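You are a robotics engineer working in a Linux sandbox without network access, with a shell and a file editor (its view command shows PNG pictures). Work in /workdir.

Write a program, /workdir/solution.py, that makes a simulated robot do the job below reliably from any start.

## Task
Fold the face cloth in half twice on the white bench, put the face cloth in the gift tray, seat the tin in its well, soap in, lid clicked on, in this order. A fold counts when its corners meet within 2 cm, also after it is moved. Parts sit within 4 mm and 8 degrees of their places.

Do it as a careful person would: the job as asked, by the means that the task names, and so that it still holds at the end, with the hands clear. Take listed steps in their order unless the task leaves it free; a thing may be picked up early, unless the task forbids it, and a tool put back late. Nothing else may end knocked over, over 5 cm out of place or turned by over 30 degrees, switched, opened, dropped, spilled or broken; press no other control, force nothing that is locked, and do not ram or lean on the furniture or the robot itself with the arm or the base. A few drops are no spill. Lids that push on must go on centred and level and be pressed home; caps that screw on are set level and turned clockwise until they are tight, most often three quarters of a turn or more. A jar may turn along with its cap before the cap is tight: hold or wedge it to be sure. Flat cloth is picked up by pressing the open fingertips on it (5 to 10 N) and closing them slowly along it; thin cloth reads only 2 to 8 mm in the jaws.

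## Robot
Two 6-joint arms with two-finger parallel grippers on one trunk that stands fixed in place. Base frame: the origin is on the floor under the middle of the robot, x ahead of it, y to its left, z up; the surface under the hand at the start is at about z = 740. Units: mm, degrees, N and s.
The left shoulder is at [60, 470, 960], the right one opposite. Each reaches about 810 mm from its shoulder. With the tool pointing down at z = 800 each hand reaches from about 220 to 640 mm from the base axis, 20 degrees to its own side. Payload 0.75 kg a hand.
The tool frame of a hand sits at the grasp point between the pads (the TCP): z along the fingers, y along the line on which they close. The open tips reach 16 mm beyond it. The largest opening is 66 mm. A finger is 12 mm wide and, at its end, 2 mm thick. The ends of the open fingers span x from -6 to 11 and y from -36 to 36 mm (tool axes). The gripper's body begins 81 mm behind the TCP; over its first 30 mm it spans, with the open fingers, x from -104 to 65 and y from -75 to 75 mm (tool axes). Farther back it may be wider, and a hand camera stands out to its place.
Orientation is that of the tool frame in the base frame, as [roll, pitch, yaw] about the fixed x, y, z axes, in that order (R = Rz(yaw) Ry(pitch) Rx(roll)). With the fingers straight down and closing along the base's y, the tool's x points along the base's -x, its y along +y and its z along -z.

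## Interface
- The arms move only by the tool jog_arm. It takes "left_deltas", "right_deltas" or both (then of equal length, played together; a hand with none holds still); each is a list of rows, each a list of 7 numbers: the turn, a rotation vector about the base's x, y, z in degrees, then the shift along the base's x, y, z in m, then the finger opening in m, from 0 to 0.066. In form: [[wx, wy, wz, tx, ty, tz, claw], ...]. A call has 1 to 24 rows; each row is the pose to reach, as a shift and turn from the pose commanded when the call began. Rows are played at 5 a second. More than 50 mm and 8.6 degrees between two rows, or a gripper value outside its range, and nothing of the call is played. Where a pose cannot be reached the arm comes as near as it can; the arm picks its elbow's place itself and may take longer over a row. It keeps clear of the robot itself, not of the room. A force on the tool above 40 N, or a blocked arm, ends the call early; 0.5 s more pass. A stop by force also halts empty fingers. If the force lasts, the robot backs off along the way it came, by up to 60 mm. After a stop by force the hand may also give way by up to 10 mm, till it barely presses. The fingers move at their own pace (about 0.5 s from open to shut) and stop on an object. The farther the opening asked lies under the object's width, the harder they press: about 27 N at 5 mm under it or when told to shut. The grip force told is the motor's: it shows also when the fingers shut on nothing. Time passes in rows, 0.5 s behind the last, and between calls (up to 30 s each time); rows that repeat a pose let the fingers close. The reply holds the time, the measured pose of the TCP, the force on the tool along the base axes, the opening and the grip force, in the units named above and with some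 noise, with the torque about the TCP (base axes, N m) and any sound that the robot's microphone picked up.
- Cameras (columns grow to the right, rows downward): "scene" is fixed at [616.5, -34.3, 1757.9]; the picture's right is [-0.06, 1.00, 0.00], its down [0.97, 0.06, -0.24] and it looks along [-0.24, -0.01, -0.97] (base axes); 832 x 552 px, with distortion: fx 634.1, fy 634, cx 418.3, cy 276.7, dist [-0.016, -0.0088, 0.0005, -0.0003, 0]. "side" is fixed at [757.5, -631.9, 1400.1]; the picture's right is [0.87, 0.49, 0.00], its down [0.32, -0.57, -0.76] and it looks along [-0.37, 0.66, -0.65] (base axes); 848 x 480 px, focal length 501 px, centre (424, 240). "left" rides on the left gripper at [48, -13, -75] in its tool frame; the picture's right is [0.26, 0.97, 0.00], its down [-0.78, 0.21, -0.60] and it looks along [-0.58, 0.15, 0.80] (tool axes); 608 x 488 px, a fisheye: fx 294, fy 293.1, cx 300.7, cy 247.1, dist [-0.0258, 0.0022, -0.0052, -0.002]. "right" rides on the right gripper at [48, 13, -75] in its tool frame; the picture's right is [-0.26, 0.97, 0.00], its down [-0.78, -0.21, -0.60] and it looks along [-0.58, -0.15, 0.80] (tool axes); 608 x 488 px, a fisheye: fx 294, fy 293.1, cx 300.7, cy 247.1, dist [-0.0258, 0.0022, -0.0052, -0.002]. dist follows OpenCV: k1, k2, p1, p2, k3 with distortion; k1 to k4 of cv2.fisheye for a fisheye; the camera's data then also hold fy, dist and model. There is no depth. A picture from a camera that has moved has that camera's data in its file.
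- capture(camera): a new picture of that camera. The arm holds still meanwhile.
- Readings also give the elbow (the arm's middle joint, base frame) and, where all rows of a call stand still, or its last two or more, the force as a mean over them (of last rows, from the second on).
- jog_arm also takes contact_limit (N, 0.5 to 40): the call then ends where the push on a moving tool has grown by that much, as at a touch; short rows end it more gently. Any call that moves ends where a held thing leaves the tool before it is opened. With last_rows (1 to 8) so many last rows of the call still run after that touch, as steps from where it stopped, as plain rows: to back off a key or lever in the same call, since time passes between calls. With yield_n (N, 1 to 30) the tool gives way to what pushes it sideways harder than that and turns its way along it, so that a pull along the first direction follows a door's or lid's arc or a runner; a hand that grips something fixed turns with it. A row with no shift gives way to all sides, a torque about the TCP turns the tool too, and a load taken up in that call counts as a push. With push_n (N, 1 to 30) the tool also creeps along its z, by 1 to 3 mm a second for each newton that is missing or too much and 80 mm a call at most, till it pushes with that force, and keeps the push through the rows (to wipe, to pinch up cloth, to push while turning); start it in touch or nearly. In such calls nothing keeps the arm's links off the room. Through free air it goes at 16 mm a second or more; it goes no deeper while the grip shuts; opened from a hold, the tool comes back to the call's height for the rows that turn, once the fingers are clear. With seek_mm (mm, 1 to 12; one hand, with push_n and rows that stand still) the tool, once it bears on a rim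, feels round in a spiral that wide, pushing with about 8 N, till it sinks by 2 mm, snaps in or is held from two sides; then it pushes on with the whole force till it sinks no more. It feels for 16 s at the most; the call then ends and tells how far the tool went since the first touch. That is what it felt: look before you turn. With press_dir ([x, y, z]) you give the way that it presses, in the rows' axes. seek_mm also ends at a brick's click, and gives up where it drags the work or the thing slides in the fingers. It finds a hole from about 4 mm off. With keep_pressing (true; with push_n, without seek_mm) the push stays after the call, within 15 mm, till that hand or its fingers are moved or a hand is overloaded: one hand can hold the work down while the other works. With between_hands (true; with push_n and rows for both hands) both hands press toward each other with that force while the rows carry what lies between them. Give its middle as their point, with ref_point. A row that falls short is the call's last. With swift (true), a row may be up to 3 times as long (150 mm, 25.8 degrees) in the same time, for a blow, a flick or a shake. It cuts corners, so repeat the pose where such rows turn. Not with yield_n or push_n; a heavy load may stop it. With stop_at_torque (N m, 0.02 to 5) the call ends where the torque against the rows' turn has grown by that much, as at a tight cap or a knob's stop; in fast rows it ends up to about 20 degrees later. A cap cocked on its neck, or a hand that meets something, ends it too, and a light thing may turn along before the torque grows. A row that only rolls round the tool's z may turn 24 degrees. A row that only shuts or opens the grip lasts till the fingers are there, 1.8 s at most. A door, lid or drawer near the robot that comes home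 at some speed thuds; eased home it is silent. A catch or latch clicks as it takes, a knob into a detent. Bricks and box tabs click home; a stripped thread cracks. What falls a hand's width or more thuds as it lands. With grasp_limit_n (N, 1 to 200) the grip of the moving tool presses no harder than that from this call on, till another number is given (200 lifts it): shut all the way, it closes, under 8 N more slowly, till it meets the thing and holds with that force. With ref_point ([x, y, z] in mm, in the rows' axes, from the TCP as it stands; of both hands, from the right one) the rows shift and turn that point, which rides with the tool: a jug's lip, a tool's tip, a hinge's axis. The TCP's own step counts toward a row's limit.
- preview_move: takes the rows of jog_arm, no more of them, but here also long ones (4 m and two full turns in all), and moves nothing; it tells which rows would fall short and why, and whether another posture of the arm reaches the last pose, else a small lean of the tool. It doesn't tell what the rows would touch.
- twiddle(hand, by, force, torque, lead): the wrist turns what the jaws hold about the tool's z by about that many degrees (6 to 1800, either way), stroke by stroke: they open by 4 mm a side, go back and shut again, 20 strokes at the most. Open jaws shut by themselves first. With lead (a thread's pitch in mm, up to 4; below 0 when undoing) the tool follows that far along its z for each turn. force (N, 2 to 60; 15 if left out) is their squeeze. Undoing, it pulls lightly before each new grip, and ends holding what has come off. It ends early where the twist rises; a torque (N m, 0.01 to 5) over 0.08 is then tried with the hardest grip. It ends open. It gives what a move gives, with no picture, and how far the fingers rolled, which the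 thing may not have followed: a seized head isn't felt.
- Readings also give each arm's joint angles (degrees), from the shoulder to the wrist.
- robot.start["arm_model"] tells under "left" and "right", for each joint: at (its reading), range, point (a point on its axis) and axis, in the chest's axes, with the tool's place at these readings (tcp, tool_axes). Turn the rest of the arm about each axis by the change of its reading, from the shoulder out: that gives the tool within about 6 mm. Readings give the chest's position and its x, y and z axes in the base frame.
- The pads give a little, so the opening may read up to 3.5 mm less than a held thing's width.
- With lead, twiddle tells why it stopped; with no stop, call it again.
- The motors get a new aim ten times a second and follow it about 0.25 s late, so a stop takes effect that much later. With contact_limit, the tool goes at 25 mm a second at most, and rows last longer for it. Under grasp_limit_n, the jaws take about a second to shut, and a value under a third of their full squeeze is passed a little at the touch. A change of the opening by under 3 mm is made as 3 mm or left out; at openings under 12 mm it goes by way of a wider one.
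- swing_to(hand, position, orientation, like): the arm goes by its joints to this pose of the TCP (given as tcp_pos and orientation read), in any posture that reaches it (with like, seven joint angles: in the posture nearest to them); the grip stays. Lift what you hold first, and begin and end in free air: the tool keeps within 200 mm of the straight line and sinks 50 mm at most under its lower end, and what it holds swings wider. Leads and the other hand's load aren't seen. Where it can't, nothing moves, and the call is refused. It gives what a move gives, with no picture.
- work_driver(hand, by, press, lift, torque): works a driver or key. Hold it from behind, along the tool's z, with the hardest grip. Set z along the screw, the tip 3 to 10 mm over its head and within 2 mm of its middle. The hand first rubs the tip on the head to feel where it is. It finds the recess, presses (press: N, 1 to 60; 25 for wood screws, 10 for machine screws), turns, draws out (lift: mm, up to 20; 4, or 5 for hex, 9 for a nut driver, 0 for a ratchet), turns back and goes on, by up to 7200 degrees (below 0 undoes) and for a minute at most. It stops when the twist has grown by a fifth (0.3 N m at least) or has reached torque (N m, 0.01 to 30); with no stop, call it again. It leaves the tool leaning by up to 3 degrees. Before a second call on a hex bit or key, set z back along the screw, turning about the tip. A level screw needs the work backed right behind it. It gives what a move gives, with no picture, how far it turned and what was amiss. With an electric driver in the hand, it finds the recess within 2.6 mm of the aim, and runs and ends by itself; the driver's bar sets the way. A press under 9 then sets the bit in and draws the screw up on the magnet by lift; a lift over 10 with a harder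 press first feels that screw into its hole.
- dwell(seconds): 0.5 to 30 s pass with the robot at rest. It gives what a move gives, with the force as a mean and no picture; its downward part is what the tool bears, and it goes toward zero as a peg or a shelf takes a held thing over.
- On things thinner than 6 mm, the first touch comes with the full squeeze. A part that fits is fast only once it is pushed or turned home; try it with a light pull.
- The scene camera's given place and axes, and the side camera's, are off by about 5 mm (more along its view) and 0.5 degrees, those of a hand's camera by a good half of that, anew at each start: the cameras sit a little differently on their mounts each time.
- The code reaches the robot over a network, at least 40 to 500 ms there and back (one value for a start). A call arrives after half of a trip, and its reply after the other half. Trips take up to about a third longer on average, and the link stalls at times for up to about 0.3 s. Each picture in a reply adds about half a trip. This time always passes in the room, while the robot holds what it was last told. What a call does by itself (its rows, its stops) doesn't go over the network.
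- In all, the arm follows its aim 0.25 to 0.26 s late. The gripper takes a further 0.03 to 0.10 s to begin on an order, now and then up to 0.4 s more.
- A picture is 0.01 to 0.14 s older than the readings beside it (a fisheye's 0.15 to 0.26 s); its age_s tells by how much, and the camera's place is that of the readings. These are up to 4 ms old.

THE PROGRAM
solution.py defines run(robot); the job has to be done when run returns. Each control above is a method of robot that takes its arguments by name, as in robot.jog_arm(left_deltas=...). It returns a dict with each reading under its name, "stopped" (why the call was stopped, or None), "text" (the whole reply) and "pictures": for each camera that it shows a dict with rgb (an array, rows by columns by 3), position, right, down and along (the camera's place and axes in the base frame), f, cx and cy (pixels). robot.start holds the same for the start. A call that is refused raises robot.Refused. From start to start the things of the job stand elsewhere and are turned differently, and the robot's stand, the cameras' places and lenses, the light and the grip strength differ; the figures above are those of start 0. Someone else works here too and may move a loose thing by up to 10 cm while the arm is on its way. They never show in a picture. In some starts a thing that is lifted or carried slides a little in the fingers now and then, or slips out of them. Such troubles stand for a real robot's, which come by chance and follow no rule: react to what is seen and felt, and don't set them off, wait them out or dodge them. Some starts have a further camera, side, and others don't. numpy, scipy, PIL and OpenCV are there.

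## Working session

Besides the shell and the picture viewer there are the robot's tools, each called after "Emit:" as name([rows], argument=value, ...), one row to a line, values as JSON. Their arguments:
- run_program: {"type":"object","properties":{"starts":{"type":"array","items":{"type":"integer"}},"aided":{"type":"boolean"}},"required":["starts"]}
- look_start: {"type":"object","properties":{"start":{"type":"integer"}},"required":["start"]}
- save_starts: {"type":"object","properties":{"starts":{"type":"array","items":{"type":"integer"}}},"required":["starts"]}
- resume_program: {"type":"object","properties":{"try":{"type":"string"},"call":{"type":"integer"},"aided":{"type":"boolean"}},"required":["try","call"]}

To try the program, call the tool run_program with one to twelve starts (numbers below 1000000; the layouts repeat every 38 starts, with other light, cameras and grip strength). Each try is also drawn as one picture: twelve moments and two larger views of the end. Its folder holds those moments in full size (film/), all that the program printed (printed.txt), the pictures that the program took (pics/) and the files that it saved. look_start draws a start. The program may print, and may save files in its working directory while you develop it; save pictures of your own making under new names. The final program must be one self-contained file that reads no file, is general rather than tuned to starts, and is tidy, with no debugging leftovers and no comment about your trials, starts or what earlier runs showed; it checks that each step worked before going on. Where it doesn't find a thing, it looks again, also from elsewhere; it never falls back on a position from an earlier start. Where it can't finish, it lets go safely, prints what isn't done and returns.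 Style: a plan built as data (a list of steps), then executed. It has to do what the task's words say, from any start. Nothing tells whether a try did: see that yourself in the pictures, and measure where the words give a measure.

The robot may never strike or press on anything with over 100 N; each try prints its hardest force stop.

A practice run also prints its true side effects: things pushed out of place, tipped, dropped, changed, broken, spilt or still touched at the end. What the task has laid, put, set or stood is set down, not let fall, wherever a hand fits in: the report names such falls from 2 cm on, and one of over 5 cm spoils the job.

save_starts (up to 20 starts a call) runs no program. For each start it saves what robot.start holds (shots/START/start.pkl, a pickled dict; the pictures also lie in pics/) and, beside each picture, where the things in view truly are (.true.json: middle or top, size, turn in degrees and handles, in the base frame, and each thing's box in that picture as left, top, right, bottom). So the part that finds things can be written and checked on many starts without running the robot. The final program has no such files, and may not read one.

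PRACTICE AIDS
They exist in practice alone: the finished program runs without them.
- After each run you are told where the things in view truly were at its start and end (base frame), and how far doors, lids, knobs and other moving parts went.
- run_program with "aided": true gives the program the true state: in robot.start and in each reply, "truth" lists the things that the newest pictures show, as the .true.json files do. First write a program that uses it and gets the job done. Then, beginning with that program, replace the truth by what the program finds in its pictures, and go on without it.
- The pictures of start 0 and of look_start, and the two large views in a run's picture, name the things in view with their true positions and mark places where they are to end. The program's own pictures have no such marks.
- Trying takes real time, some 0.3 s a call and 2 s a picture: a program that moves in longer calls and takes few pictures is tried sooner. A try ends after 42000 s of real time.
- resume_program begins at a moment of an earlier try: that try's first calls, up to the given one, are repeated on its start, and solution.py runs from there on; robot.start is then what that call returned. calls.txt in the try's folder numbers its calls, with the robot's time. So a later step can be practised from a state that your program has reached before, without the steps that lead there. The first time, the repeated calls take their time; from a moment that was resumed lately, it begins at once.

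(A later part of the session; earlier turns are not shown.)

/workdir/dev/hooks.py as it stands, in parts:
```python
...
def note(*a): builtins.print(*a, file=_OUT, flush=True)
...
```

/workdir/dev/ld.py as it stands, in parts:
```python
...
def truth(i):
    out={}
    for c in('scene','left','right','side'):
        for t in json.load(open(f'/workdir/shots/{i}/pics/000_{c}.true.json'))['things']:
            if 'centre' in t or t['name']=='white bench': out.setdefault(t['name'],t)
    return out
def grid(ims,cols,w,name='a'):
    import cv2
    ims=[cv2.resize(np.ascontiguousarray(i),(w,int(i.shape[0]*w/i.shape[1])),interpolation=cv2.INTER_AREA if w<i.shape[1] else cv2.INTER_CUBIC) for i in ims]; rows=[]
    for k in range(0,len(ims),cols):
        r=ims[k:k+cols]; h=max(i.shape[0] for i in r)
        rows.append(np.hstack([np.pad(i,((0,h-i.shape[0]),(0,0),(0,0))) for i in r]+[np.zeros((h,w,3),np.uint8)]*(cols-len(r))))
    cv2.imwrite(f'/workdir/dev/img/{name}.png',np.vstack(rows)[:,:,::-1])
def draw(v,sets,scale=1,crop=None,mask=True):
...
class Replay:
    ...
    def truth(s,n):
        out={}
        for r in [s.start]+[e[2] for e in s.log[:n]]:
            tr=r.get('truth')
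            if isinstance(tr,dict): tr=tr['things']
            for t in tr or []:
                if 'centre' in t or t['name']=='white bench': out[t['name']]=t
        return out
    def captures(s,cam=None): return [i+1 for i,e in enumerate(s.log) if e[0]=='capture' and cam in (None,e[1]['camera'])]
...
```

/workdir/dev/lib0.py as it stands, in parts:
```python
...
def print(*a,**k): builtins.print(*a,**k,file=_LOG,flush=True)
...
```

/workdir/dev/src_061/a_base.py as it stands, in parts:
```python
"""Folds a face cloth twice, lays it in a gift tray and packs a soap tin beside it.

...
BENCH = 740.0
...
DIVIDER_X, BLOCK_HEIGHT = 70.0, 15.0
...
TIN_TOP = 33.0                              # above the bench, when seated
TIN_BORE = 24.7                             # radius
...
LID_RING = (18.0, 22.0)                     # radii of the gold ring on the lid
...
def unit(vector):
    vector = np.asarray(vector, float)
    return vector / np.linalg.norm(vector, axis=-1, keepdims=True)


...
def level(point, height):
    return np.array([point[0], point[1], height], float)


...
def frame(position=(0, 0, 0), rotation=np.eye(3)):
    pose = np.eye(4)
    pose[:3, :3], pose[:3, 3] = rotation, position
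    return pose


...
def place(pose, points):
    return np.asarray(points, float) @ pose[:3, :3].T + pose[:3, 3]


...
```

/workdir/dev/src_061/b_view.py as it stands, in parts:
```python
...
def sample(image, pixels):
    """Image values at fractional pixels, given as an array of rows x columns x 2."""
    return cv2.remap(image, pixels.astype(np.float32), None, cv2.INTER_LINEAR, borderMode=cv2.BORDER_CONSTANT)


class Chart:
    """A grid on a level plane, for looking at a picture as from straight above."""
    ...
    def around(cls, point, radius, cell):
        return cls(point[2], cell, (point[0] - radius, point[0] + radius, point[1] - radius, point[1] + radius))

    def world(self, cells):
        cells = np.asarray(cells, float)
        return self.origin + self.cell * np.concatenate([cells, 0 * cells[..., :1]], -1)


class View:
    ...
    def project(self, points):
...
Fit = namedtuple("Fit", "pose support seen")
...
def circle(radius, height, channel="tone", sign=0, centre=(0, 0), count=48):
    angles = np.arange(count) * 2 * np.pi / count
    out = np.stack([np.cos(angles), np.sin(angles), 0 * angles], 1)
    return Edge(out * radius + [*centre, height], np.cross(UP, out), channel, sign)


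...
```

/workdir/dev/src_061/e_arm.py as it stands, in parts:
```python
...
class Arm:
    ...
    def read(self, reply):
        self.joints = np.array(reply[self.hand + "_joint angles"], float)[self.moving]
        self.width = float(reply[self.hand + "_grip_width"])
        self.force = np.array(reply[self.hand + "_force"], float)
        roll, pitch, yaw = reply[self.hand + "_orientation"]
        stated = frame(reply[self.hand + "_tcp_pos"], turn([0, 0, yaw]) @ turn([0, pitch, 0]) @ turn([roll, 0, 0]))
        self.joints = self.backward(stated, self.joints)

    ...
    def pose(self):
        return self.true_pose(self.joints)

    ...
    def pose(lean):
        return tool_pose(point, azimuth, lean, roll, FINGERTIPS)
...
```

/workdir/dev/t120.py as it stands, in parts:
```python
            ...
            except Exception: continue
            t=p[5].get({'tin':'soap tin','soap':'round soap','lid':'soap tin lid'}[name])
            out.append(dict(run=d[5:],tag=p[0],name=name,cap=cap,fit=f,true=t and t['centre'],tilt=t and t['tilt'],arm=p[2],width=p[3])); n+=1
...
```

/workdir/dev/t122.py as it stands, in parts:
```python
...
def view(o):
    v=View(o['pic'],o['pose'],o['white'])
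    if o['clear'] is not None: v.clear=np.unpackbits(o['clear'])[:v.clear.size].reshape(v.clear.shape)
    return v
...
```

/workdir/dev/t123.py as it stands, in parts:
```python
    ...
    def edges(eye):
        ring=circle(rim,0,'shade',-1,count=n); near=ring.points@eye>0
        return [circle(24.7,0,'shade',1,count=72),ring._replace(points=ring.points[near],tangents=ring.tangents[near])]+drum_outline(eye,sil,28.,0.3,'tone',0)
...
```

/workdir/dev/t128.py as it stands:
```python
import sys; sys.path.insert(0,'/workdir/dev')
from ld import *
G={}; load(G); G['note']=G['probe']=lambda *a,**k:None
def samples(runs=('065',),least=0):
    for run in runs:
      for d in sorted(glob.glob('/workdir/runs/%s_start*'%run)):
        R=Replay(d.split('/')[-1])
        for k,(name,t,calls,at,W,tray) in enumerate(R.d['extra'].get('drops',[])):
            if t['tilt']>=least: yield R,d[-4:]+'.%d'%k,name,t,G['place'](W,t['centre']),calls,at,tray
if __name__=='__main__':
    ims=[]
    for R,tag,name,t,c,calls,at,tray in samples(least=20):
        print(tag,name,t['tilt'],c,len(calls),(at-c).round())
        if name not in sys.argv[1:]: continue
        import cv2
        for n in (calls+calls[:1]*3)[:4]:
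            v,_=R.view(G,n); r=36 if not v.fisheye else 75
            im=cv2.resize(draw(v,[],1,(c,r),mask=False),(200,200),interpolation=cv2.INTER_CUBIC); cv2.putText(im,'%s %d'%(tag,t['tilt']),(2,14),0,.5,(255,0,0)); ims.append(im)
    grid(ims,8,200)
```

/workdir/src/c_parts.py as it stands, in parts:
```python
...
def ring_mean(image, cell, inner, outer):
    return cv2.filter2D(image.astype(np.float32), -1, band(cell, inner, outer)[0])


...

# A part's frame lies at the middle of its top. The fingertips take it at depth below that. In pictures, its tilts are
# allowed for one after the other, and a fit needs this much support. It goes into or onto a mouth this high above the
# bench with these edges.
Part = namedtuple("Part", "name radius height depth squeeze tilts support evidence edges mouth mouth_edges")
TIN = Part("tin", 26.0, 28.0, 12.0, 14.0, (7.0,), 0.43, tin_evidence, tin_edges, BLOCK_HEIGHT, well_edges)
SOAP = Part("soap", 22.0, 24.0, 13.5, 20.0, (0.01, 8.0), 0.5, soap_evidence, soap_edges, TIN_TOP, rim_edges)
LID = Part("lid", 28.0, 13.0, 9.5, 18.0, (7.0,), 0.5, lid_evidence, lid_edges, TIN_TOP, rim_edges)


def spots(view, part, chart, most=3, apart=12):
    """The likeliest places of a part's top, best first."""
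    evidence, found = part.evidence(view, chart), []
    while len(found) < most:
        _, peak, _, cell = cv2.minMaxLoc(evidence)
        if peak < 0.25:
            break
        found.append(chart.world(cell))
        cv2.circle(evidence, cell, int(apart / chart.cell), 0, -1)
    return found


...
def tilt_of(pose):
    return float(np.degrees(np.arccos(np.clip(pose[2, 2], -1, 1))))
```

View /workdir/dev/img/a.png

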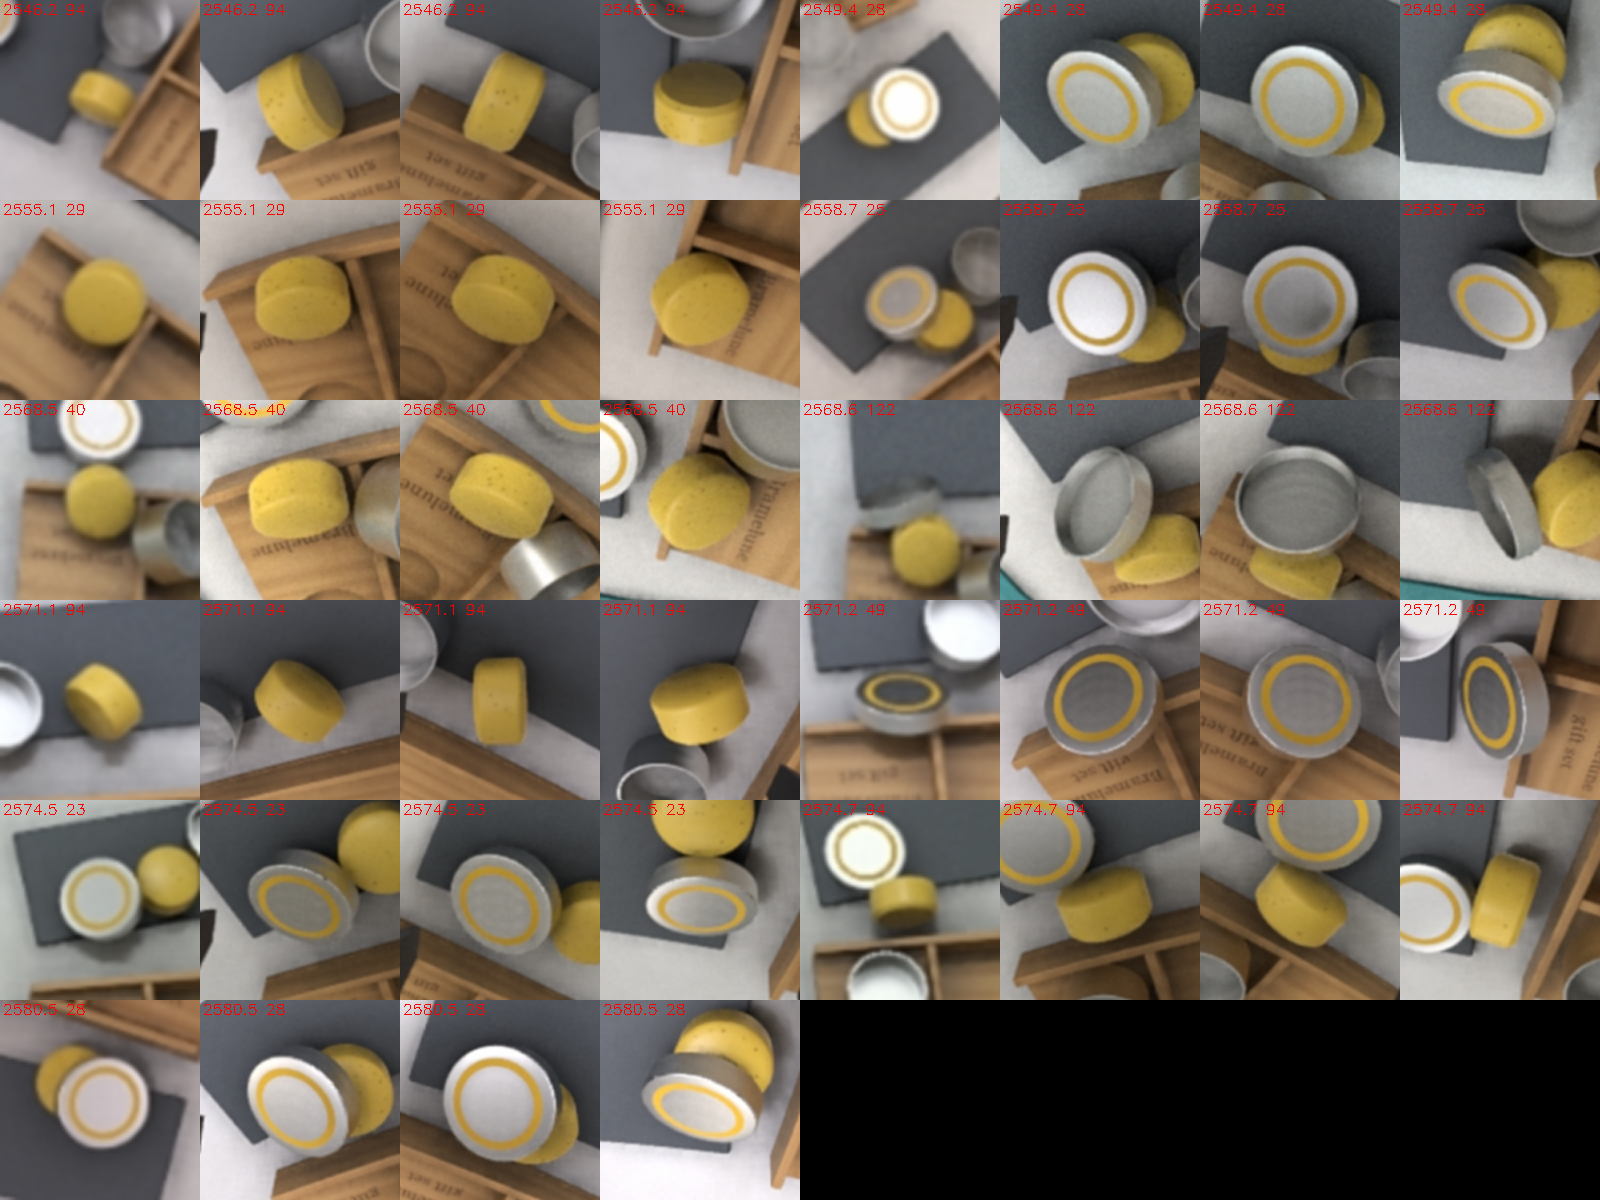

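```bash
cd /workdir && cp -r src dev/src_063 && cat > dev/t130.py <<'E'
from t128 import *
globals().update({k:v for k,v in G.items() if k[0]!='_' and k not in('draw','load','start','grid')})
PARTS={'tin':TIN,'soap':SOAP,'lid':LID}
MARKS={'tin':((TIN_BORE,0),(TIN_BORE,26.7)),'soap':(),'lid':((18,0),(22,0))}; ROUND={'tin':0,'soap':1.6,'lid':0}
EPS=0.012; BASE=0.25
def edge_field(view):
    """For each pixel, how surely an edge runs there, times the cosine and sine of twice its direction."""
    down, right = np.gradient(view.tone, axis=(0, 1))
    doubled = ((down - 1j * right) ** 2).sum(2) / ((down ** 2 + right ** 2).sum(2) + EPS ** 2) * view.clear
    return np.dstack([doubled.real, doubled.imag]).astype(np.float32)

def drum_scores(view, field, part, middles, axes):
    side = unit(np.cross(axes, [1.0, 0.01, 0.01]))
    out, along = (np.einsum("mk,knd->nmd", ring[:, :2], [side, np.cross(axes, side)]) for ring in circle(1.0, 0, count=24)[:2])
    middles, axes, r = middles[:, None], axes[:, None], ROUND[part.name]
    total = count = 0
    for radius, depth, is_mark in [(part.radius - r, r, 0), (part.radius - r, part.height - r, 0)] + [(*m, 1) for m in MARKS[part.name]]:
        height = part.height / 2 - depth
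        points = middles + axes * height + out * radius
        sight = view.pose[:3, 3] - points
        rise = (sight * axes).sum(2)
        if is_mark:
            shows = (rise > 0) & (np.linalg.norm(out * radius + (sight / rise[..., None] - axes) * depth, axis=2) < part.radius - 1)
        else:
            shows = (rise * height > 0) != ((sight * out).sum(2) > 0)
        pixels = view.project(points)
        way = unit(view.project(points + 0.1 * along) - pixels + 1e-9) @ [1, 1j]
        agree = (sample(field, pixels) @ [1, 1j] / way ** 2).real
        total, count = total + (agree * shows).sum(1), count + shows.sum(1)
    return total, count

def find_fallen(views, part, near, reach=12):
    random, fields = np.random.default_rng(0), [edge_field(view) for view in views]
    middles = level(near, BENCH + 26) + random.uniform(-1, 1, (4000, 3)) * [reach, reach, 18]
    axes = unit(random.normal(size=(4000, 3)))
    for blur in (4, 3, 2.2, 1.6, 1.2, 0.9, 0.7, 0.5):
        total, count = np.sum([drum_scores(view, cv2.GaussianBlur(field, (0, 0), blur), part, middles, axes) for view, field in zip(views, fields)], 0)
        score = total / (count + 12)
        best = np.argsort(-score)[:40]
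        result = middles[best[0]], axes[best[0]], score[best[0]]
        flips = np.where(random.random((1000, 1)) < 0.15, -1, 1)
        middles = np.repeat(middles[best], 25, 0) + random.normal(size=(1000, 3)) * 0.5 * blur
        axes = unit(np.repeat(axes[best], 25, 0) * flips + random.normal(size=(1000, 3)) * 0.025 * blur)
    return result
if __name__=='__main__':
  rnd=np.random.default_rng(1)
  for R,tag,name,t,c,calls,at,tray in samples(least=10):
    if len(calls)<3: continue
    V=[R.view(G,n)[0] for n in calls[1:]]; t0=time.time()
    m,a,s=find_fallen(V,PARTS[name],c+rnd.uniform(-8,8,3)); dt=time.time()-t0
    oth=[round(find_fallen(V,p,c)[2],2) for p in PARTS.values() if p.name!=name] if len(sys.argv)>1 else ''
    print(tag,name,t['tilt'],'-> %d'%np.degrees(np.arccos(a[2])),(m-c).round(),'%.2f'%s,'%.1fs'%dt,oth,flush=True)
E
cd dev && time python3 t130.py 1
```

```text
2546.0 tin 50 -> 48 [ 0. -0.  1.] 0.68 0.5s [np.float64(0.53), np.float64(0.53)]
2546.1 tin 10 -> 9 [0. 0. 1.] 0.68 0.5s [np.float64(0.63), np.float64(0.56)]
2546.2 soap 94 -> 88 [1. 1. 1.] 0.66 0.3s [np.float64(0.4), np.float64(0.45)]
2546.7 lid 16 -> 16 [-0.  0.  1.] 0.87 0.5s [np.float64(0.59), np.float64(0.66)]
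2549.1 tin 11 -> 11 [-0.  3.  1.] 0.72 0.5s [np.float64(0.56), np.float64(0.59)]
2549.2 tin 54 -> 52 [-0.  1. -1.] 0.63 0.5s [np.float64(0.52), np.float64(0.53)]
2549.4 lid 28 -> 28 [-2.  2. -0.] 0.85 0.5s [np.float64(0.59), np.float64(0.66)]
2552.1 tin 38 -> 36 [ 1. -0. -1.] 0.68 0.5s [np.float64(0.4), np.float64(0.47)]
2552.2 soap 10 -> 12 [-1. -0.  1.] 0.70 0.3s [np.float64(0.45), np.float64(0.5)]
2555.0 tin 32 -> 32 [-0.  2.  1.] 0.68 0.5s [np.float64(0.46), np.float64(0.54)]
2555.1 soap 29 -> 149 [-1.  1.  1.] 0.75 0.3s [np.float64(0.47), np.float64(0.62)]
2555.2 lid 10 -> 10 [-1.  1.  1.] 0.87 0.5s [np.float64(0.63), np.float64(0.79)]
2555.3 lid 15 -> 16 [0. 1. 1.] 0.87 0.5s [np.float64(0.69), np.float64(0.79)]
2558.0 tin 10 -> 6 [1. 1. 0.] 0.68 0.5s [np.float64(0.56), np.float64(0.53)]
2558.1 tin 38 -> 140 [-1. -0.  0.] 0.73 0.5s [np.float64(0.51), np.float64(0.58)]
2558.4 tin 16 -> 14 [-0. -0.  2.] 0.71 0.5s [np.float64(0.62), np.float64(0.55)]
2558.5 soap 10 -> 13 [-1.  1.  1.] 0.75 0.3s [np.float64(0.48), np.float64(0.54)]
2558.6 tin 12 -> 10 [ 0.  0. -0.] 0.70 0.5s [np.float64(0.61), np.float64(0.56)]
2558.7 lid 25 -> 25 [-0. -0.  0.] 0.88 0.5s [np.float64(0.65), np.float64(0.72)]
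2561.5 lid 13 -> 13 [-2.  1.  1.] 0.81 0.5s [np.float64(0.54), np.float64(0.69)]
2564.2 tin 14 -> 11 [-0.  4. -0.] 0.65 0.5s [np.float64(0.54), np.float64(0.48)]
2564.5 lid 15 -> 13 [-1.  1.  1.] 0.87 0.5s [np.float64(0.65), np.float64(0.78)]
2568.1 tin 28 -> 28 [-1. -1.  0.] 0.66 0.5s [np.float64(0.5), np.float64(0.56)]
2568.3 tin 39 -> 39 [-0. -1.  0.] 0.70 0.5s [np.float64(0.5), np.float64(0.48)]
2568.5 soap 40 -> 138 [-1. -1.  1.] 0.69 0.3s [np.float64(0.47), np.float64(0.59)]
2568.6 lid 122 -> 120 [ 0. -1.  1.] 0.71 0.5s [np.float64(0.54), np.float64(0.53)]
2571.0 tin 35 -> 141 [-1.  1.  1.] 0.67 0.5s [np.float64(0.41), np.float64(0.48)]
2571.1 soap 94 -> 91 [-1. -0.  1.] 0.72 0.3s [np.float64(0.43), np.float64(0.48)]
2571.2 lid 49 -> 50 [-0.  0.  0.] 0.84 0.5s [np.float64(0.56), np.float64(0.7)]
2574.0 tin 21 -> 19 [ 1.  3. -1.] 0.67 0.5s [np.float64(0.51), np.float64(0.55)]
2574.1 tin 57 -> 55 [-1.  2. -1.] 0.71 0.5s [np.float64(0.5), np.float64(0.55)]
2574.2 tin 11 -> 9 [ 0.  2. -1.] 0.71 0.5s [np.float64(0.61), np.float64(0.55)]
2574.5 lid 23 -> 23 [-0.  1. -0.] 0.86 0.5s [np.float64(0.59), np.float64(0.67)]
2574.7 soap 94 -> 91 [0. 1. 0.] 0.67 0.3s [np.float64(0.55), np.float64(0.53)]
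2577.4 tin 90 -> 124 [ 3. -1. -6.] 0.46 0.5s [np.float64(0.41), np.float64(0.44)]
2577.5 lid 11 -> 10 [ 0. -0. -0.] 0.80 0.5s [np.float64(0.54), np.float64(0.66)]
2577.6 soap 15 -> 168 [-1. -0. -0.] 0.63 0.3s [np.float64(0.57), np.float64(0.56)]
2580.0 tin 180 -> 174 [ 0. -1. -2.] 0.61 0.5s [np.float64(0.54), np.float64(0.52)]
2580.4 tin 180 -> 177 [ 1.  0. -1.] 0.71 0.5s [np.float64(0.54), np.float64(0.6)]
2580.5 lid 28 -> 28 [ 1. -0. -0.] 0.87 0.5s [np.float64(0.61), np.float64(0.66)]
real	1m9.125s
user	1m8.880s
sys	0m0.323s
```

```bash
cd /workdir/dev && python3 - <<'E'
s=open('t130.py').read()
s=s.replace("'tin':((TIN_BORE,0),(TIN_BORE,26.7))","'tin':((TIN_BORE,26.7),)")
s=s.replace("shows = (rise * height > 0) != ((sight * out).sum(2) > 0)","shows = (rise * height > 0) | ((sight * out).sum(2) > 0)")
s=s.replace("total, count = total + (agree * shows).sum(1), count + shows.sum(1)","total = total + ((agree - BASE) * shows).sum(1) / 36")
s=s.replace("return total, count","return total")
s=s.replace("""        total, count = np.sum([drum_scores(view, cv2.GaussianBlur(field, (0, 0), blur), part, middles, axes) for view, field in zip(views, fields)], 0)
        score = total / (count + 12)
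""","""        score = 0.01 * axes[:, 2] + np.mean([drum_scores(view, cv2.GaussianBlur(field, (0, 0), blur), part, middles, axes) for view, field in zip(views, fields)], 0)
""").replace("BASE=0.25","BASE=0.2").replace("4000","8000").replace("round(find_fallen(V,p,c)[2],2)","'%.2f'%find_fallen(V,p,c)[2]")
open('t130.py','w').write(s)
E
time python3 t130.py 1
```

```text
2546.0 tin 50 -> 48 [-0. -0.  2.] 0.61 0.5s ['0.32', '0.46']
2546.1 tin 10 -> 8 [ 0. -0.  1.] 0.65 0.5s ['0.33', '0.70']
2546.2 soap 94 -> 88 [1. 1. 0.] 0.46 0.4s ['0.20', '0.54']
2546.7 lid 16 -> 15 [-0. -0.  1.] 1.65 0.7s ['0.46', '0.59']
2549.1 tin 11 -> 10 [-1.  2.  2.] 0.74 0.5s ['0.32', '0.58']
2549.2 tin 54 -> 52 [-0.  1. -1.] 0.54 0.5s ['0.29', '0.35']
2549.4 lid 28 -> 28 [-2.  2.  0.] 1.59 0.7s ['0.46', '0.59']
2552.1 tin 38 -> 39 [ 0. -1. -0.] 0.59 0.6s ['0.22', '0.27']
2552.2 soap 10 -> 4 [ 0. -0. -1.] 0.58 0.4s ['0.34', '0.55']
2555.0 tin 32 -> 34 [-0.  2.  0.] 0.58 0.5s ['0.22', '0.30']
2555.1 soap 29 -> 23 [-1.  1.  0.] 0.54 0.4s ['0.29', '0.81']
2555.2 lid 10 -> 11 [-1.  1.  1.] 1.62 0.7s ['0.61', '0.65']
2555.3 lid 15 -> 15 [-0.  1.  1.] 1.61 0.7s ['0.63', '0.65']
2558.0 tin 10 -> 8 [1. 0. 1.] 0.61 0.6s ['0.27', '0.47']
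2558.1 tin 38 -> 39 [-1.  0.  0.] 0.65 0.5s ['0.26', '0.47']
2558.4 tin 16 -> 15 [-0. -1.  1.] 0.69 0.6s ['0.33', '0.45']
2558.5 soap 10 -> 5 [-1.  0.  1.] 0.60 0.4s ['0.36', '0.57']
2558.6 tin 12 -> 10 [-0.  0.  1.] 0.69 0.5s ['0.29', '0.32']
2558.7 lid 25 -> 24 [-0. -0.  0.] 1.66 0.7s ['0.59', '0.63']
2561.5 lid 13 -> 12 [-2.  1.  0.] 1.51 0.7s ['0.44', '0.55']
2564.2 tin 14 -> 12 [ 0.  4. -0.] 0.59 0.5s ['0.34', '0.49']
2564.5 lid 15 -> 12 [-1.  1.  1.] 1.63 0.7s ['0.59', '0.65']
2568.1 tin 28 -> 30 [-2. -1. -1.] 0.58 0.6s ['0.31', '0.35']
2568.3 tin 39 -> 40 [ 0. -1. -0.] 0.56 0.5s ['0.32', '0.69']
2568.5 soap 40 -> 38 [-1. -2. -2.] 0.46 0.4s ['0.24', '0.81']
2568.6 lid 122 -> 65 [ 4.  0. -3.] 0.60 0.7s ['0.32', '0.29']
2571.0 tin 35 -> 35 [-0.  1. -0.] 0.58 0.5s ['0.17', '0.27']
2571.1 soap 94 -> 88 [-1.  0.  1.] 0.54 0.4s ['0.26', '0.53']
2571.2 lid 49 -> 51 [-0.  0.  1.] 1.55 0.7s ['0.45', '0.60']
2574.0 tin 21 -> 21 [ 1.  3. -1.] 0.64 0.6s ['0.35', '0.51']
2574.1 tin 57 -> 56 [-1.  1. -2.] 0.65 0.6s ['0.30', '0.35']
2574.2 tin 11 -> 10 [ 1.  2. -1.] 0.63 0.5s ['0.32', '0.75']
2574.5 lid 23 -> 22 [-1.  1. -0.] 1.59 0.7s ['0.42', '0.58']
2574.7 soap 94 -> 89 [-0.  1.  1.] 0.48 0.4s ['0.33', '0.73']
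2577.4 tin 90 -> 152 [ 3. -2. -5.] 0.22 0.5s ['0.20', '0.28']
2577.5 lid 11 -> 9 [ 0. -0. -1.] 1.49 0.7s ['0.41', '0.53']
2577.6 soap 15 -> 10 [-1.  0. -1.] 0.50 0.4s ['0.42', '0.61']
2580.0 tin 180 -> 178 [ 0. -1. -2.] 0.48 0.5s ['0.21', '0.28']
2580.4 tin 180 -> 178 [ 1. -0. -1.] 0.61 0.5s ['0.25', '0.37']
2580.5 lid 28 -> 28 [1. 0. 0.] 1.63 0.7s ['0.47', '0.59']
real	1m20.239s
user	1m20.222s
sys	0m0.659s
```

```bash
cd /workdir/dev && cat > t131.py <<'E'
from t130 import *
for R,tag,name,t,c,calls,at,tray in samples(least=80):
    print(tag,[(R.truth(n)[{'tin':'soap tin','soap':'round soap','lid':'soap tin lid'}[name]]['centre']) for n in calls])
# change detection
def changes(before, now, most=4):
    chart = Chart(BENCH + 22, 2.0)
    change = np.clip(np.linalg.norm(now.at(now.tone, chart.points) - before.at(before.tone, chart.points), axis=2) / 0.06 - 0.5, 0, 1)
    ev = ring_mean(change, 2.0, 0, 24) - 0.5*ring_mean(change, 2.0, 34, 40); found=[]
    while len(found)<most:
        _,peak,_,cell=cv2.minMaxLoc(ev)
        if peak<.25: break
        found.append((chart.world(cell),peak)); cv2.circle(ev,cell,20,0,-1)
    return found
for R,tag,name,t,c,calls,at,tray in samples(least=14):
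    now=R.view(G,calls[0])[0]; prev=[n for n in R.captures('scene') if n<calls[0]][-1]; before=R.view(G,prev)[0]
    print(tag,name,t['tilt'],['%d(%.2f,%d)'%(np.linalg.norm((q-c)[:2]),p,np.linalg.norm((q-at)[:2])) for q,p in changes(before,now,6)])
E
python3 t131.py
```

```text
2546.2 [[426.0, 109.0, 762.0], [426.0, 109.0, 762.0], [426.0, 109.0, 762.0], [426.0, 109.0, 762.0]]
2568.6 [[418.0, 141.0, 771.0], [418.0, 141.0, 771.0], [418.0, 141.0, 771.0], [418.0, 141.0, 771.0]]
2571.1 [[394.0, 226.0, 768.0], [394.0, 226.0, 768.0], [394.0, 226.0, 768.0], [394.0, 226.0, 768.0]]
2574.7 [[419.0, 174.0, 762.0], [419.0, 174.0, 762.0], [419.0, 174.0, 762.0], [419.0, 174.0, 762.0]]
2577.4 [[365.0, 156.0, 766.0], [365.0, 156.0, 766.0], [365.0, 156.0, 766.0], [365.0, 156.0, 766.0]]
2580.0 [[287.0, 307.0, 754.0], [287.0, 307.0, 754.0], [287.0, 307.0, 754.0], [287.0, 307.0, 754.0]]
2580.4 [[347.0, 300.0, 760.0], [347.0, 300.0, 760.0], [347.0, 300.0, 760.0], [347.0, 300.0, 760.0]]
2546.0 tin 50 ['25(0.80,83)', '30(0.78,82)', '196(0.69,248)', '222(0.69,280)', '187(0.57,250)', '31(0.56,47)']
2546.2 soap 94 ['1(0.88,33)', '109(0.86,119)', '39(0.42,63)', '41(0.29,34)', '73(0.27,92)']
2546.7 lid 16 ['89(0.81,149)', '15(0.72,61)', '24(0.67,61)', '52(0.44,112)', '37(0.41,22)']
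2549.2 tin 54 ['505(0.90,526)', '520(0.85,567)', '37(0.83,92)', '164(0.72,235)', '25(0.72,77)', '201(0.70,267)']
2549.4 lid 28 ['5(0.70,75)', '520(0.70,514)', '68(0.70,137)', '103(0.69,45)', '280(0.69,212)', '516(0.65,537)']
2552.1 tin 38 ['60(0.81,86)', '14(0.76,60)', '51(0.62,48)', '406(0.54,449)', '30(0.44,29)', '412(0.29,453)']
2555.0 tin 32 ['14(0.79,68)', '116(0.72,192)', '31(0.71,73)', '130(0.68,202)', '156(0.68,232)', '301(0.60,371)']
2555.1 soap 29 ['5(0.93,37)', '137(0.85,174)', '141(0.78,166)', '383(0.73,407)', '447(0.58,467)', '334(0.56,357)']
2555.3 lid 15 ['381(0.68,423)', '29(0.67,45)', '448(0.64,484)', '438(0.50,486)', '471(0.47,513)', '335(0.44,376)']
2558.1 tin 38 ['372(0.90,407)', '68(0.74,41)', '15(0.73,34)', '59(0.61,54)', '25(0.36,45)', '44(0.34,10)']
2558.4 tin 16 ['537(0.79,583)', '112(0.79,167)', '82(0.78,146)', '24(0.76,45)', '30(0.74,84)', '23(0.63,86)']
2558.7 lid 25 ['38(0.81,58)', '26(0.76,20)', '475(0.61,477)', '18(0.61,23)']
2564.2 tin 14 ['28(0.73,78)', '332(0.72,381)', '90(0.72,50)', '61(0.58,13)', '11(0.48,67)', '41(0.47,108)']
2564.5 lid 15 ['7(0.87,68)', '192(0.80,256)', '172(0.56,235)', '565(0.54,609)', '212(0.39,275)', '610(0.34,656)']
2568.1 tin 28 ['17(0.75,48)', '108(0.75,44)', '35(0.72,78)', '94(0.72,40)', '287(0.69,346)', '132(0.60,71)']
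2568.3 tin 39 ['144(0.75,168)', '11(0.75,34)', '395(0.71,419)', '29(0.60,10)', '184(0.58,207)', '451(0.58,475)']
2568.5 soap 40 ['101(0.81,144)', '78(0.77,62)', '5(0.75,45)', '98(0.68,126)', '509(0.67,542)', '79(0.64,86)']
2568.6 lid 122 ['37(0.88,38)', '496(0.68,479)', '9(0.57,28)', '433(0.51,416)', '519(0.42,500)', '484(0.40,464)']
2571.0 tin 35 ['14(0.79,70)', '34(0.75,66)', '183(0.74,240)', '177(0.70,233)', '444(0.68,500)', '217(0.67,274)']
2571.1 soap 94 ['20(0.78,74)', '35(0.75,51)', '70(0.74,7)', '66(0.45,41)', '391(0.42,450)', '434(0.34,494)']
2571.2 lid 49 ['18(0.77,56)', '94(0.73,140)', '506(0.70,535)', '22(0.68,51)', '129(0.56,172)', '31(0.52,15)']
2574.0 tin 21 ['119(0.77,150)', '161(0.75,192)', '34(0.73,27)', '21(0.65,49)', '442(0.64,472)', '128(0.55,158)']
2574.1 tin 57 ['483(0.75,517)', '59(0.72,118)', '493(0.69,543)', '428(0.67,476)', '19(0.67,57)', '28(0.52,84)']
2574.5 lid 23 ['47(0.81,59)', '32(0.72,20)', '8(0.61,19)', '476(0.58,474)', '414(0.49,415)', '474(0.49,476)']
2574.7 soap 94 ['58(0.80,139)', '51(0.80,132)', '5(0.68,83)', '492(0.57,557)', '46(0.49,46)', '425(0.39,489)']
2577.4 tin 90 ['78(0.78,72)', '114(0.73,108)', '25(0.70,30)', '18(0.69,15)', '81(0.52,76)', '480(0.48,473)']
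2577.6 soap 15 ['103(0.86,145)', '20(0.84,80)', '20(0.61,40)', '269(0.53,209)', '59(0.46,18)', '70(0.41,56)']
2580.0 tin 180 ['5(0.79,103)', '69(0.72,57)', '72(0.70,98)', '35(0.58,72)', '290(0.53,340)', '352(0.38,390)']
2580.4 tin 180 ['62(0.79,124)', '13(0.75,75)', '27(0.53,85)', '67(0.43,101)', '40(0.33,41)', '291(0.30,367)']
2580.5 lid 28 ['16(0.78,39)', '64(0.74,117)', '69(0.56,111)', '24(0.52,78)', '468(0.42,474)', '521(0.38,523)']
```

```bash
cd /workdir && cat > src/c_tumbled.py <<'E'


# ---------------------------------------------------------------- parts that lie anyhow

BLURS = (4.0, 3.0, 2.2, 1.6, 1.2, 0.9, 0.6)


def edge_fields(view):
    """For each blur and pixel: how surely an edge runs there, times the cosine and sine of twice its direction."""
    down, right = np.gradient(view.tone, axis=(0, 1))
    doubled = ((down - 1j * right) ** 2).sum(2) / ((down ** 2 + right ** 2).sum(2) + 0.012 ** 2) * view.clear
    return {blur: cv2.GaussianBlur(np.dstack([doubled.real, doubled.imag]).astype(np.float32), (0, 0), blur) for blur in BLURS}


def ring_match(view, field, part, middles, axes):
    """How well those of the part's rings that would show lie on edges, for each of many middles and axes."""
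    side = unit(np.cross(axes, [1.0, 0.01, 0.01]))
    out, along = (np.einsum("mk,knd->nmd", each[:, :2], [side, np.cross(axes, side)]) for each in circle(1.0, 0, count=24)[:2])
    middles, axes, total = middles[:, None], axes[:, None], 0.0
    for radius, depth in part.rings:
        points = middles + axes * (part.height / 2 - depth) + out * radius
        sight = view.pose[:3, 3] - points
        rise = (sight * axes).sum(2, keepdims=True)
        if radius == part.rings[0][0]:
            shows = (rise[..., 0] * (part.height / 2 - depth) > 0) | ((sight * out).sum(2) > 0)
        else:
            shows = (rise[..., 0] > 0) & (np.linalg.norm(out * radius + (sight / rise - axes) * depth, axis=2) < part.radius - 1)
        pixels = view.project(points)
        way = unit(view.project(points + 0.1 * along) - pixels + 1e-9) @ [1, 1j]
        total = total + (((sample(field, pixels) @ [1, 1j] / way ** 2).real - 0.2) * shows).sum(1) / 36
    return total


def fit_tumbled(views, fields, part, near, random):
    """The pose close to a point that suits the views best, with any tilt, and how well it does."""
    middles = near + random.uniform(-1, 1, (2400, 3)) * [12, 12, 18]
    axes = unit(random.normal(size=middles.shape))
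    for blur in BLURS:
        score = 0.01 * axes[:, 2] + np.mean([ring_match(view, field[blur], part, middles, axes) for view, field in zip(views, fields)], 0)
        best = np.repeat(np.argsort(-score)[:20], 18)
        middle, axis = middles[best[0]], axes[best[0]]
        flips = random.choice([1, -1], (len(best), 1), p=[0.85, 0.15])
        middles = middles[best] + random.normal(size=(len(best), 3)) * 0.5 * blur
        axes = unit(axes[best] * flips + random.normal(size=middles.shape) * 0.03 * blur)
    side = unit(np.cross(axis, [1.0, 0.01, 0.01]))
    return Fit(frame(middle + axis * part.height / 2, np.array([side, np.cross(axis, side), axis]).T), score.max(), 1.0)


def gold_share(views, part, pose):
    """How much of the part's top is yellow, in the view that faces it best."""
    view = max(views, key=lambda each: unit(each.pose[:3, 3] - pose[:3, 3]) @ pose[:3, 2])
    return np.mean(view.at(view.yellow, place(pose, np.vstack([circle(radius, 0).points for radius in (10, 20)]))) > 0.13)


def find_tumbled(views, part, near):
    """The pose of a part that lies anyhow within some 60 mm of a point, from views from several sides. Else None."""
    fields, random = [edge_fields(view) for view in views], np.random.default_rng(0)
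    fits = [fit_tumbled(views, fields, part, cell + (12, 12, 0), random) for cell in Chart.around(level(near, BENCH + 28), 60, 24).points.reshape(-1, 3)]
    note("tumbled", sorted((round(fit.support, 2), round(gold_share(views, part, fit.pose), 2)) for fit in fits)[-6:])
    fits = [fit for fit in fits if fit.support > part.match and abs(gold_share(views, part, fit.pose) - part.gold) < 0.25]
    return max(fits, key=lambda fit: fit.support).pose if fits else None
E
python3 - <<'E'
p='/workdir/src/c_parts.py'; s=open(p).read()
old=s[s.index("# A part's frame lies"):s.index("def spots(")]
new='''# A part's frame lies at the middle of its top. The fingertips take it at depth below that. In pictures, its tilts are
# allowed for one after the other, and a fit needs this much support. It goes into or onto a mouth this high above the
# bench with these edges. Lying anyhow, it is known by its rings (radius and depth, the two outer ones first), which
# have to match this well, and by the share of gold on its top.
Part = namedtuple("Part", "name radius height depth squeeze tilts support evidence edges mouth mouth_edges rings match gold")
TIN = Part("tin", 26.0, 28.0, 12.0, 14.0, (7.0,), 0.43, tin_evidence, tin_edges, BLOCK_HEIGHT, well_edges,
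           ((26, 0), (26, 28), (TIN_BORE, 26.7)), 0.42, 0.0)
SOAP = Part("soap", 22.0, 24.0, 13.5, 20.0, (0.01, 8.0), 0.5, soap_evidence, soap_edges, TIN_TOP, rim_edges,
            ((20.4, 1.6), (20.4, 22.4)), 0.35, 1.0)
LID = Part("lid", 28.0, 13.0, 9.5, 18.0, (7.0,), 0.5, lid_evidence, lid_edges, TIN_TOP, rim_edges,
           ((28, 0), (28, 13), (LID_RING[0], 0), (LID_RING[1], 0)), 1.1, 0.5)


'''
open(p,'w').write(s.replace(old,new))
E
cd dev; cat > t132.py <<'E'
from t128 import *
globals().update({k:v for k,v in G.items() if k[0]!='_' and k not in('draw','load','start','grid')})
PARTS={'tin':TIN,'soap':SOAP,'lid':LID}; N=[]; G['note']=lambda *a:N.append(a)
rnd=np.random.default_rng(1); k=int(sys.argv[1])
for i,(R,tag,name,t,c,calls,at,tray) in enumerate(samples(least=10)):
    if len(calls)<3 or i%2!=k: continue
    V=[R.view(G,n)[0] for n in calls[1:]]; t0=time.time(); p=PARTS[name]
    f=find_tumbled(V,p,c+rnd.uniform(-50,50,3)); dt=time.time()-t0
    print(tag,name,t['tilt'],None if f is None else ('-> %d'%tilt_of(f),(place(f,(0,0,-p.height/2))-c).round()),'%.1fs'%dt,' '.join('%.2f/%.2f'%x for x in N[-1][1]),flush=True)
E
(python3 t132.py 0 > /tmp/o0 & python3 t132.py 1 > /tmp/o1; wait; sort -k2,2 /tmp/o0 /tmp/o1 | sed 's/array//')
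```

```text
2546.7 lid 16 ('-> 16', ([-0., -0.,  1.])) 4.6s 0.69/0.00 0.83/0.03 1.06/0.19 1.14/0.21 1.61/0.50 1.62/0.50
2549.4 lid 28 ('-> 28', ([-1.,  2.,  0.])) 4.7s 0.55/0.32 0.56/0.00 0.76/0.20 1.02/0.28 1.11/0.50 1.56/0.50
2555.2 lid 10 ('-> 9', ([-1.,  1.,  1.])) 4.9s 0.91/0.00 0.92/0.00 1.33/0.50 1.59/0.50 1.60/0.50 1.60/0.50
2555.3 lid 15 ('-> 16', ([0., 1., 1.])) 4.8s 0.84/0.00 0.88/0.00 0.99/0.50 1.03/0.44 1.54/0.50 1.58/0.50
2558.7 lid 25 ('-> 25', ([-0., -0.,  0.])) 4.8s 0.80/0.34 0.94/0.14 1.28/0.33 1.32/0.50 1.63/0.50 1.64/0.50
2561.5 lid 13 ('-> 12', ([-1.,  1.,  0.])) 4.9s 0.57/0.00 0.78/0.09 1.13/0.31 1.19/0.46 1.48/0.50 1.48/0.50
2564.5 lid 15 ('-> 11', ([-1.,  0.,  1.])) 4.9s 0.91/0.46 0.99/0.42 0.99/0.44 1.22/0.36 1.59/0.50 1.60/0.50
2568.6 lid 122 None 5.1s 0.47/0.00 0.49/0.00 0.53/0.00 0.54/0.00 0.57/0.00 0.58/0.00
2571.2 lid 49 ('-> 50', ([-0.,  1.,  1.])) 5.8s 0.80/0.00 0.90/0.20 1.01/0.14 1.01/0.50 1.53/0.50 1.53/0.50
2574.5 lid 23 ('-> 22', ([-0.,  1., -1.])) 4.8s 0.63/0.00 0.66/0.00 1.20/0.40 1.44/0.50 1.56/0.50 1.56/0.50
2577.5 lid 11 ('-> 10', ([-0., -0.,  0.])) 4.9s 0.63/0.12 0.68/0.38 0.92/0.30 1.23/0.50 1.43/0.50 1.46/0.50
2580.5 lid 28 ('-> 27', ([1., 0., 0.])) 4.5s 0.82/0.53 0.83/0.30 1.55/0.50 1.58/0.50 1.59/0.50 1.60/0.50
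2546.2 soap 94 None 2.5s 0.22/1.00 0.23/0.00 0.23/0.95 0.24/1.00 0.44/0.75 0.45/0.75
2552.2 soap 10 ('-> 6', ([ 0., -1., -1.])) 2.4s 0.39/0.00 0.40/0.00 0.55/0.97 0.56/0.98 0.56/0.99 0.56/1.00
2555.1 soap 29 ('-> 23', ([-1.,  0.,  0.])) 2.5s 0.28/1.00 0.29/0.14 0.29/1.00 0.35/1.00 0.52/1.00 0.53/1.00
2558.5 soap 10 ('-> 6', ([-1.,  0.,  0.])) 2.4s 0.34/1.00 0.34/1.00 0.36/1.00 0.42/0.88 0.45/0.89 0.60/1.00
2568.5 soap 40 None 2.6s 0.33/0.97 0.48/0.20 0.57/0.16 0.57/0.40 0.64/0.28 0.64/0.32
2571.1 soap 94 None 3.0s 0.24/0.68 0.25/0.00 0.26/0.00 0.52/0.74 0.52/0.75 0.53/0.75
2574.7 soap 94 ('-> 98', ([ 3.,  1., -0.])) 2.5s 0.44/0.95 0.47/0.73 0.53/0.15 0.56/0.14 0.63/0.50 0.64/0.31
2577.6 soap 15 ('-> 10', ([-1., -0., -1.])) 2.6s 0.26/0.90 0.27/0.82 0.34/0.93 0.47/0.82 0.48/1.00 0.48/1.00
2546.0 tin 50 ('-> 49', ([-0., -1.,  1.])) 3.6s 0.28/1.00 0.30/0.00 0.31/0.00 0.33/0.81 0.34/0.84 0.60/0.00
2546.1 tin 10 ('-> 8', ([ 1., -0.,  0.])) 3.5s 0.25/1.00 0.27/0.79 0.27/1.00 0.36/0.85 0.52/0.00 0.62/0.00
2549.1 tin 11 ('-> 10', ([-0.,  2.,  2.])) 3.5s 0.26/0.00 0.30/0.00 0.71/0.00 0.71/0.00 0.71/0.00 0.72/0.00
2549.2 tin 54 ('-> 53', ([-0.,  1., -1.])) 3.4s 0.22/1.00 0.24/1.00 0.45/0.00 0.52/0.00 0.52/0.00 0.53/0.00
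2552.1 tin 38 ('-> 39', ([ 1., -0., -1.])) 3.6s 0.15/0.00 0.15/0.00 0.16/0.41 0.17/0.39 0.24/0.79 0.57/0.00
2555.0 tin 32 ('-> 33', ([-0.,  2.,  0.])) 3.6s 0.28/0.00 0.31/0.00 0.31/0.00 0.35/0.00 0.56/0.00 0.56/0.00
2558.0 tin 10 ('-> 8', ([1., 0., 0.])) 3.6s 0.27/0.61 0.29/0.76 0.35/0.16 0.35/0.33 0.38/1.00 0.60/0.00
2558.1 tin 38 ('-> 39', ([-1., -0.,  0.])) 3.7s 0.30/0.00 0.30/0.00 0.31/0.00 0.31/0.00 0.50/0.00 0.63/0.00
2558.4 tin 16 ('-> 16', ([ 0., -0.,  1.])) 3.6s 0.28/0.20 0.30/0.00 0.30/0.24 0.31/0.47 0.33/0.00 0.67/0.00
2558.6 tin 12 ('-> 10', ([-0.,  0.,  0.])) 3.5s 0.36/1.00 0.37/1.00 0.37/1.00 0.39/1.00 0.39/1.00 0.67/0.00
2564.2 tin 14 ('-> 12', ([ 0.,  3., -0.])) 3.8s 0.35/1.00 0.36/1.00 0.38/1.00 0.39/0.73 0.44/1.00 0.56/0.00
2568.1 tin 28 ('-> 30', ([-1., -1., -0.])) 3.6s 0.36/1.00 0.36/1.00 0.51/0.00 0.52/0.00 0.56/0.00 0.57/0.00
2568.3 tin 39 ('-> 38', ([ 1., -2., -2.])) 3.7s 0.26/0.39 0.26/1.00 0.26/1.00 0.27/0.90 0.32/0.00 0.49/0.00
2571.0 tin 35 ('-> 35', ([-0.,  1.,  0.])) 3.8s 0.25/0.56 0.25/0.83 0.35/0.08 0.42/0.29 0.48/0.00 0.56/0.00
2574.0 tin 21 ('-> 21', ([ 1.,  3., -1.])) 3.7s 0.39/0.22 0.41/0.21 0.41/0.21 0.43/0.00 0.61/0.00 0.62/0.00
2574.1 tin 57 ('-> 57', ([-1.,  2., -2.])) 3.5s 0.27/1.00 0.28/1.00 0.50/0.15 0.55/0.39 0.63/0.00 0.70/0.45
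2574.2 tin 11 ('-> 10', ([ 0.,  2., -0.])) 3.7s 0.26/1.00 0.28/1.00 0.29/1.00 0.46/0.00 0.56/0.17 0.61/0.00
2577.4 tin 90 None 3.7s 0.18/0.00 0.19/0.00 0.19/1.00 0.20/0.00 0.21/1.00 0.23/0.98
2580.0 tin 180 ('-> 178', ([ 0., -1., -2.])) 3.6s 0.17/0.00 0.18/0.00 0.18/0.00 0.19/0.00 0.46/0.00 0.46/0.00
2580.4 tin 180 ('-> 179', ([ 1.,  0., -2.])) 3.8s 0.42/0.00 0.44/0.00 0.58/0.00 0.58/0.00 0.59/0.00 0.59/0.00
```

```bash
cd /workdir/dev && cat > t133.py <<'E'
from t128 import *
globals().update({k:v for k,v in G.items() if k[0]!='_' and k not in('draw','load','start','grid')})
ims=[]
for R,tag,name,t,c,calls,at,tray in samples(least=35):
    if tag not in('2577.4','2568.5'): continue
    p={'tin':TIN,'soap':SOAP}[name]; V=[R.view(G,n)[0] for n in calls[1:]]; F=[edge_fields(v) for v in V]
    ax=unit(np.random.default_rng(0).normal(size=(6000,3))); m=c+np.random.default_rng(1).normal(size=ax.shape)*1
    for b in (4.0,1.6,0.9):
        s=np.array([ring_match(v,f[b],p,m,ax) for v,f in zip(V,F)]); k=s.mean(0).argmax(); print(tag,b,s[:,k],ax[k],m[k]-c)
    side=unit(np.cross(ax[k],[1,0,0])); P=frame(m[k]+ax[k]*p.height/2,np.array([side,np.cross(ax[k],side),ax[k]]).T)
    for v in V: ims.append(draw(v,[(place(P,circle(r,-d).points),(255,0,0)) for r,d in p.rings],3,(c,70)))
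grid(ims,3,420)
E
python3 t133.py
```

```text
2568.5 4.0 [0.19 0.14 0.12] [ 0.29  0.02 -0.96] [-1.1  -0.57 -0.67]
2568.5 1.6 [0.31 0.33 0.31] [ 0.61 -0.09  0.79] [-1.28 -0.84 -1.21]
2568.5 0.9 [0.37 0.33 0.4 ] [0.66 0.01 0.75] [-0.73 -1.13 -0.54]
2577.4 4.0 [ 0.17  0.05 -0.04] [-0.88  0.48  0.04] [1.17 1.7  0.64]
2577.4 1.6 [ 0.35  0.32 -0.02] [ 0.89 -0.45  0.06] [ 1.16 -0.1   0.43]
2577.4 0.9 [ 0.43  0.42 -0.  ] [ 0.89 -0.45  0.06] [ 1.16 -0.1   0.43]
```

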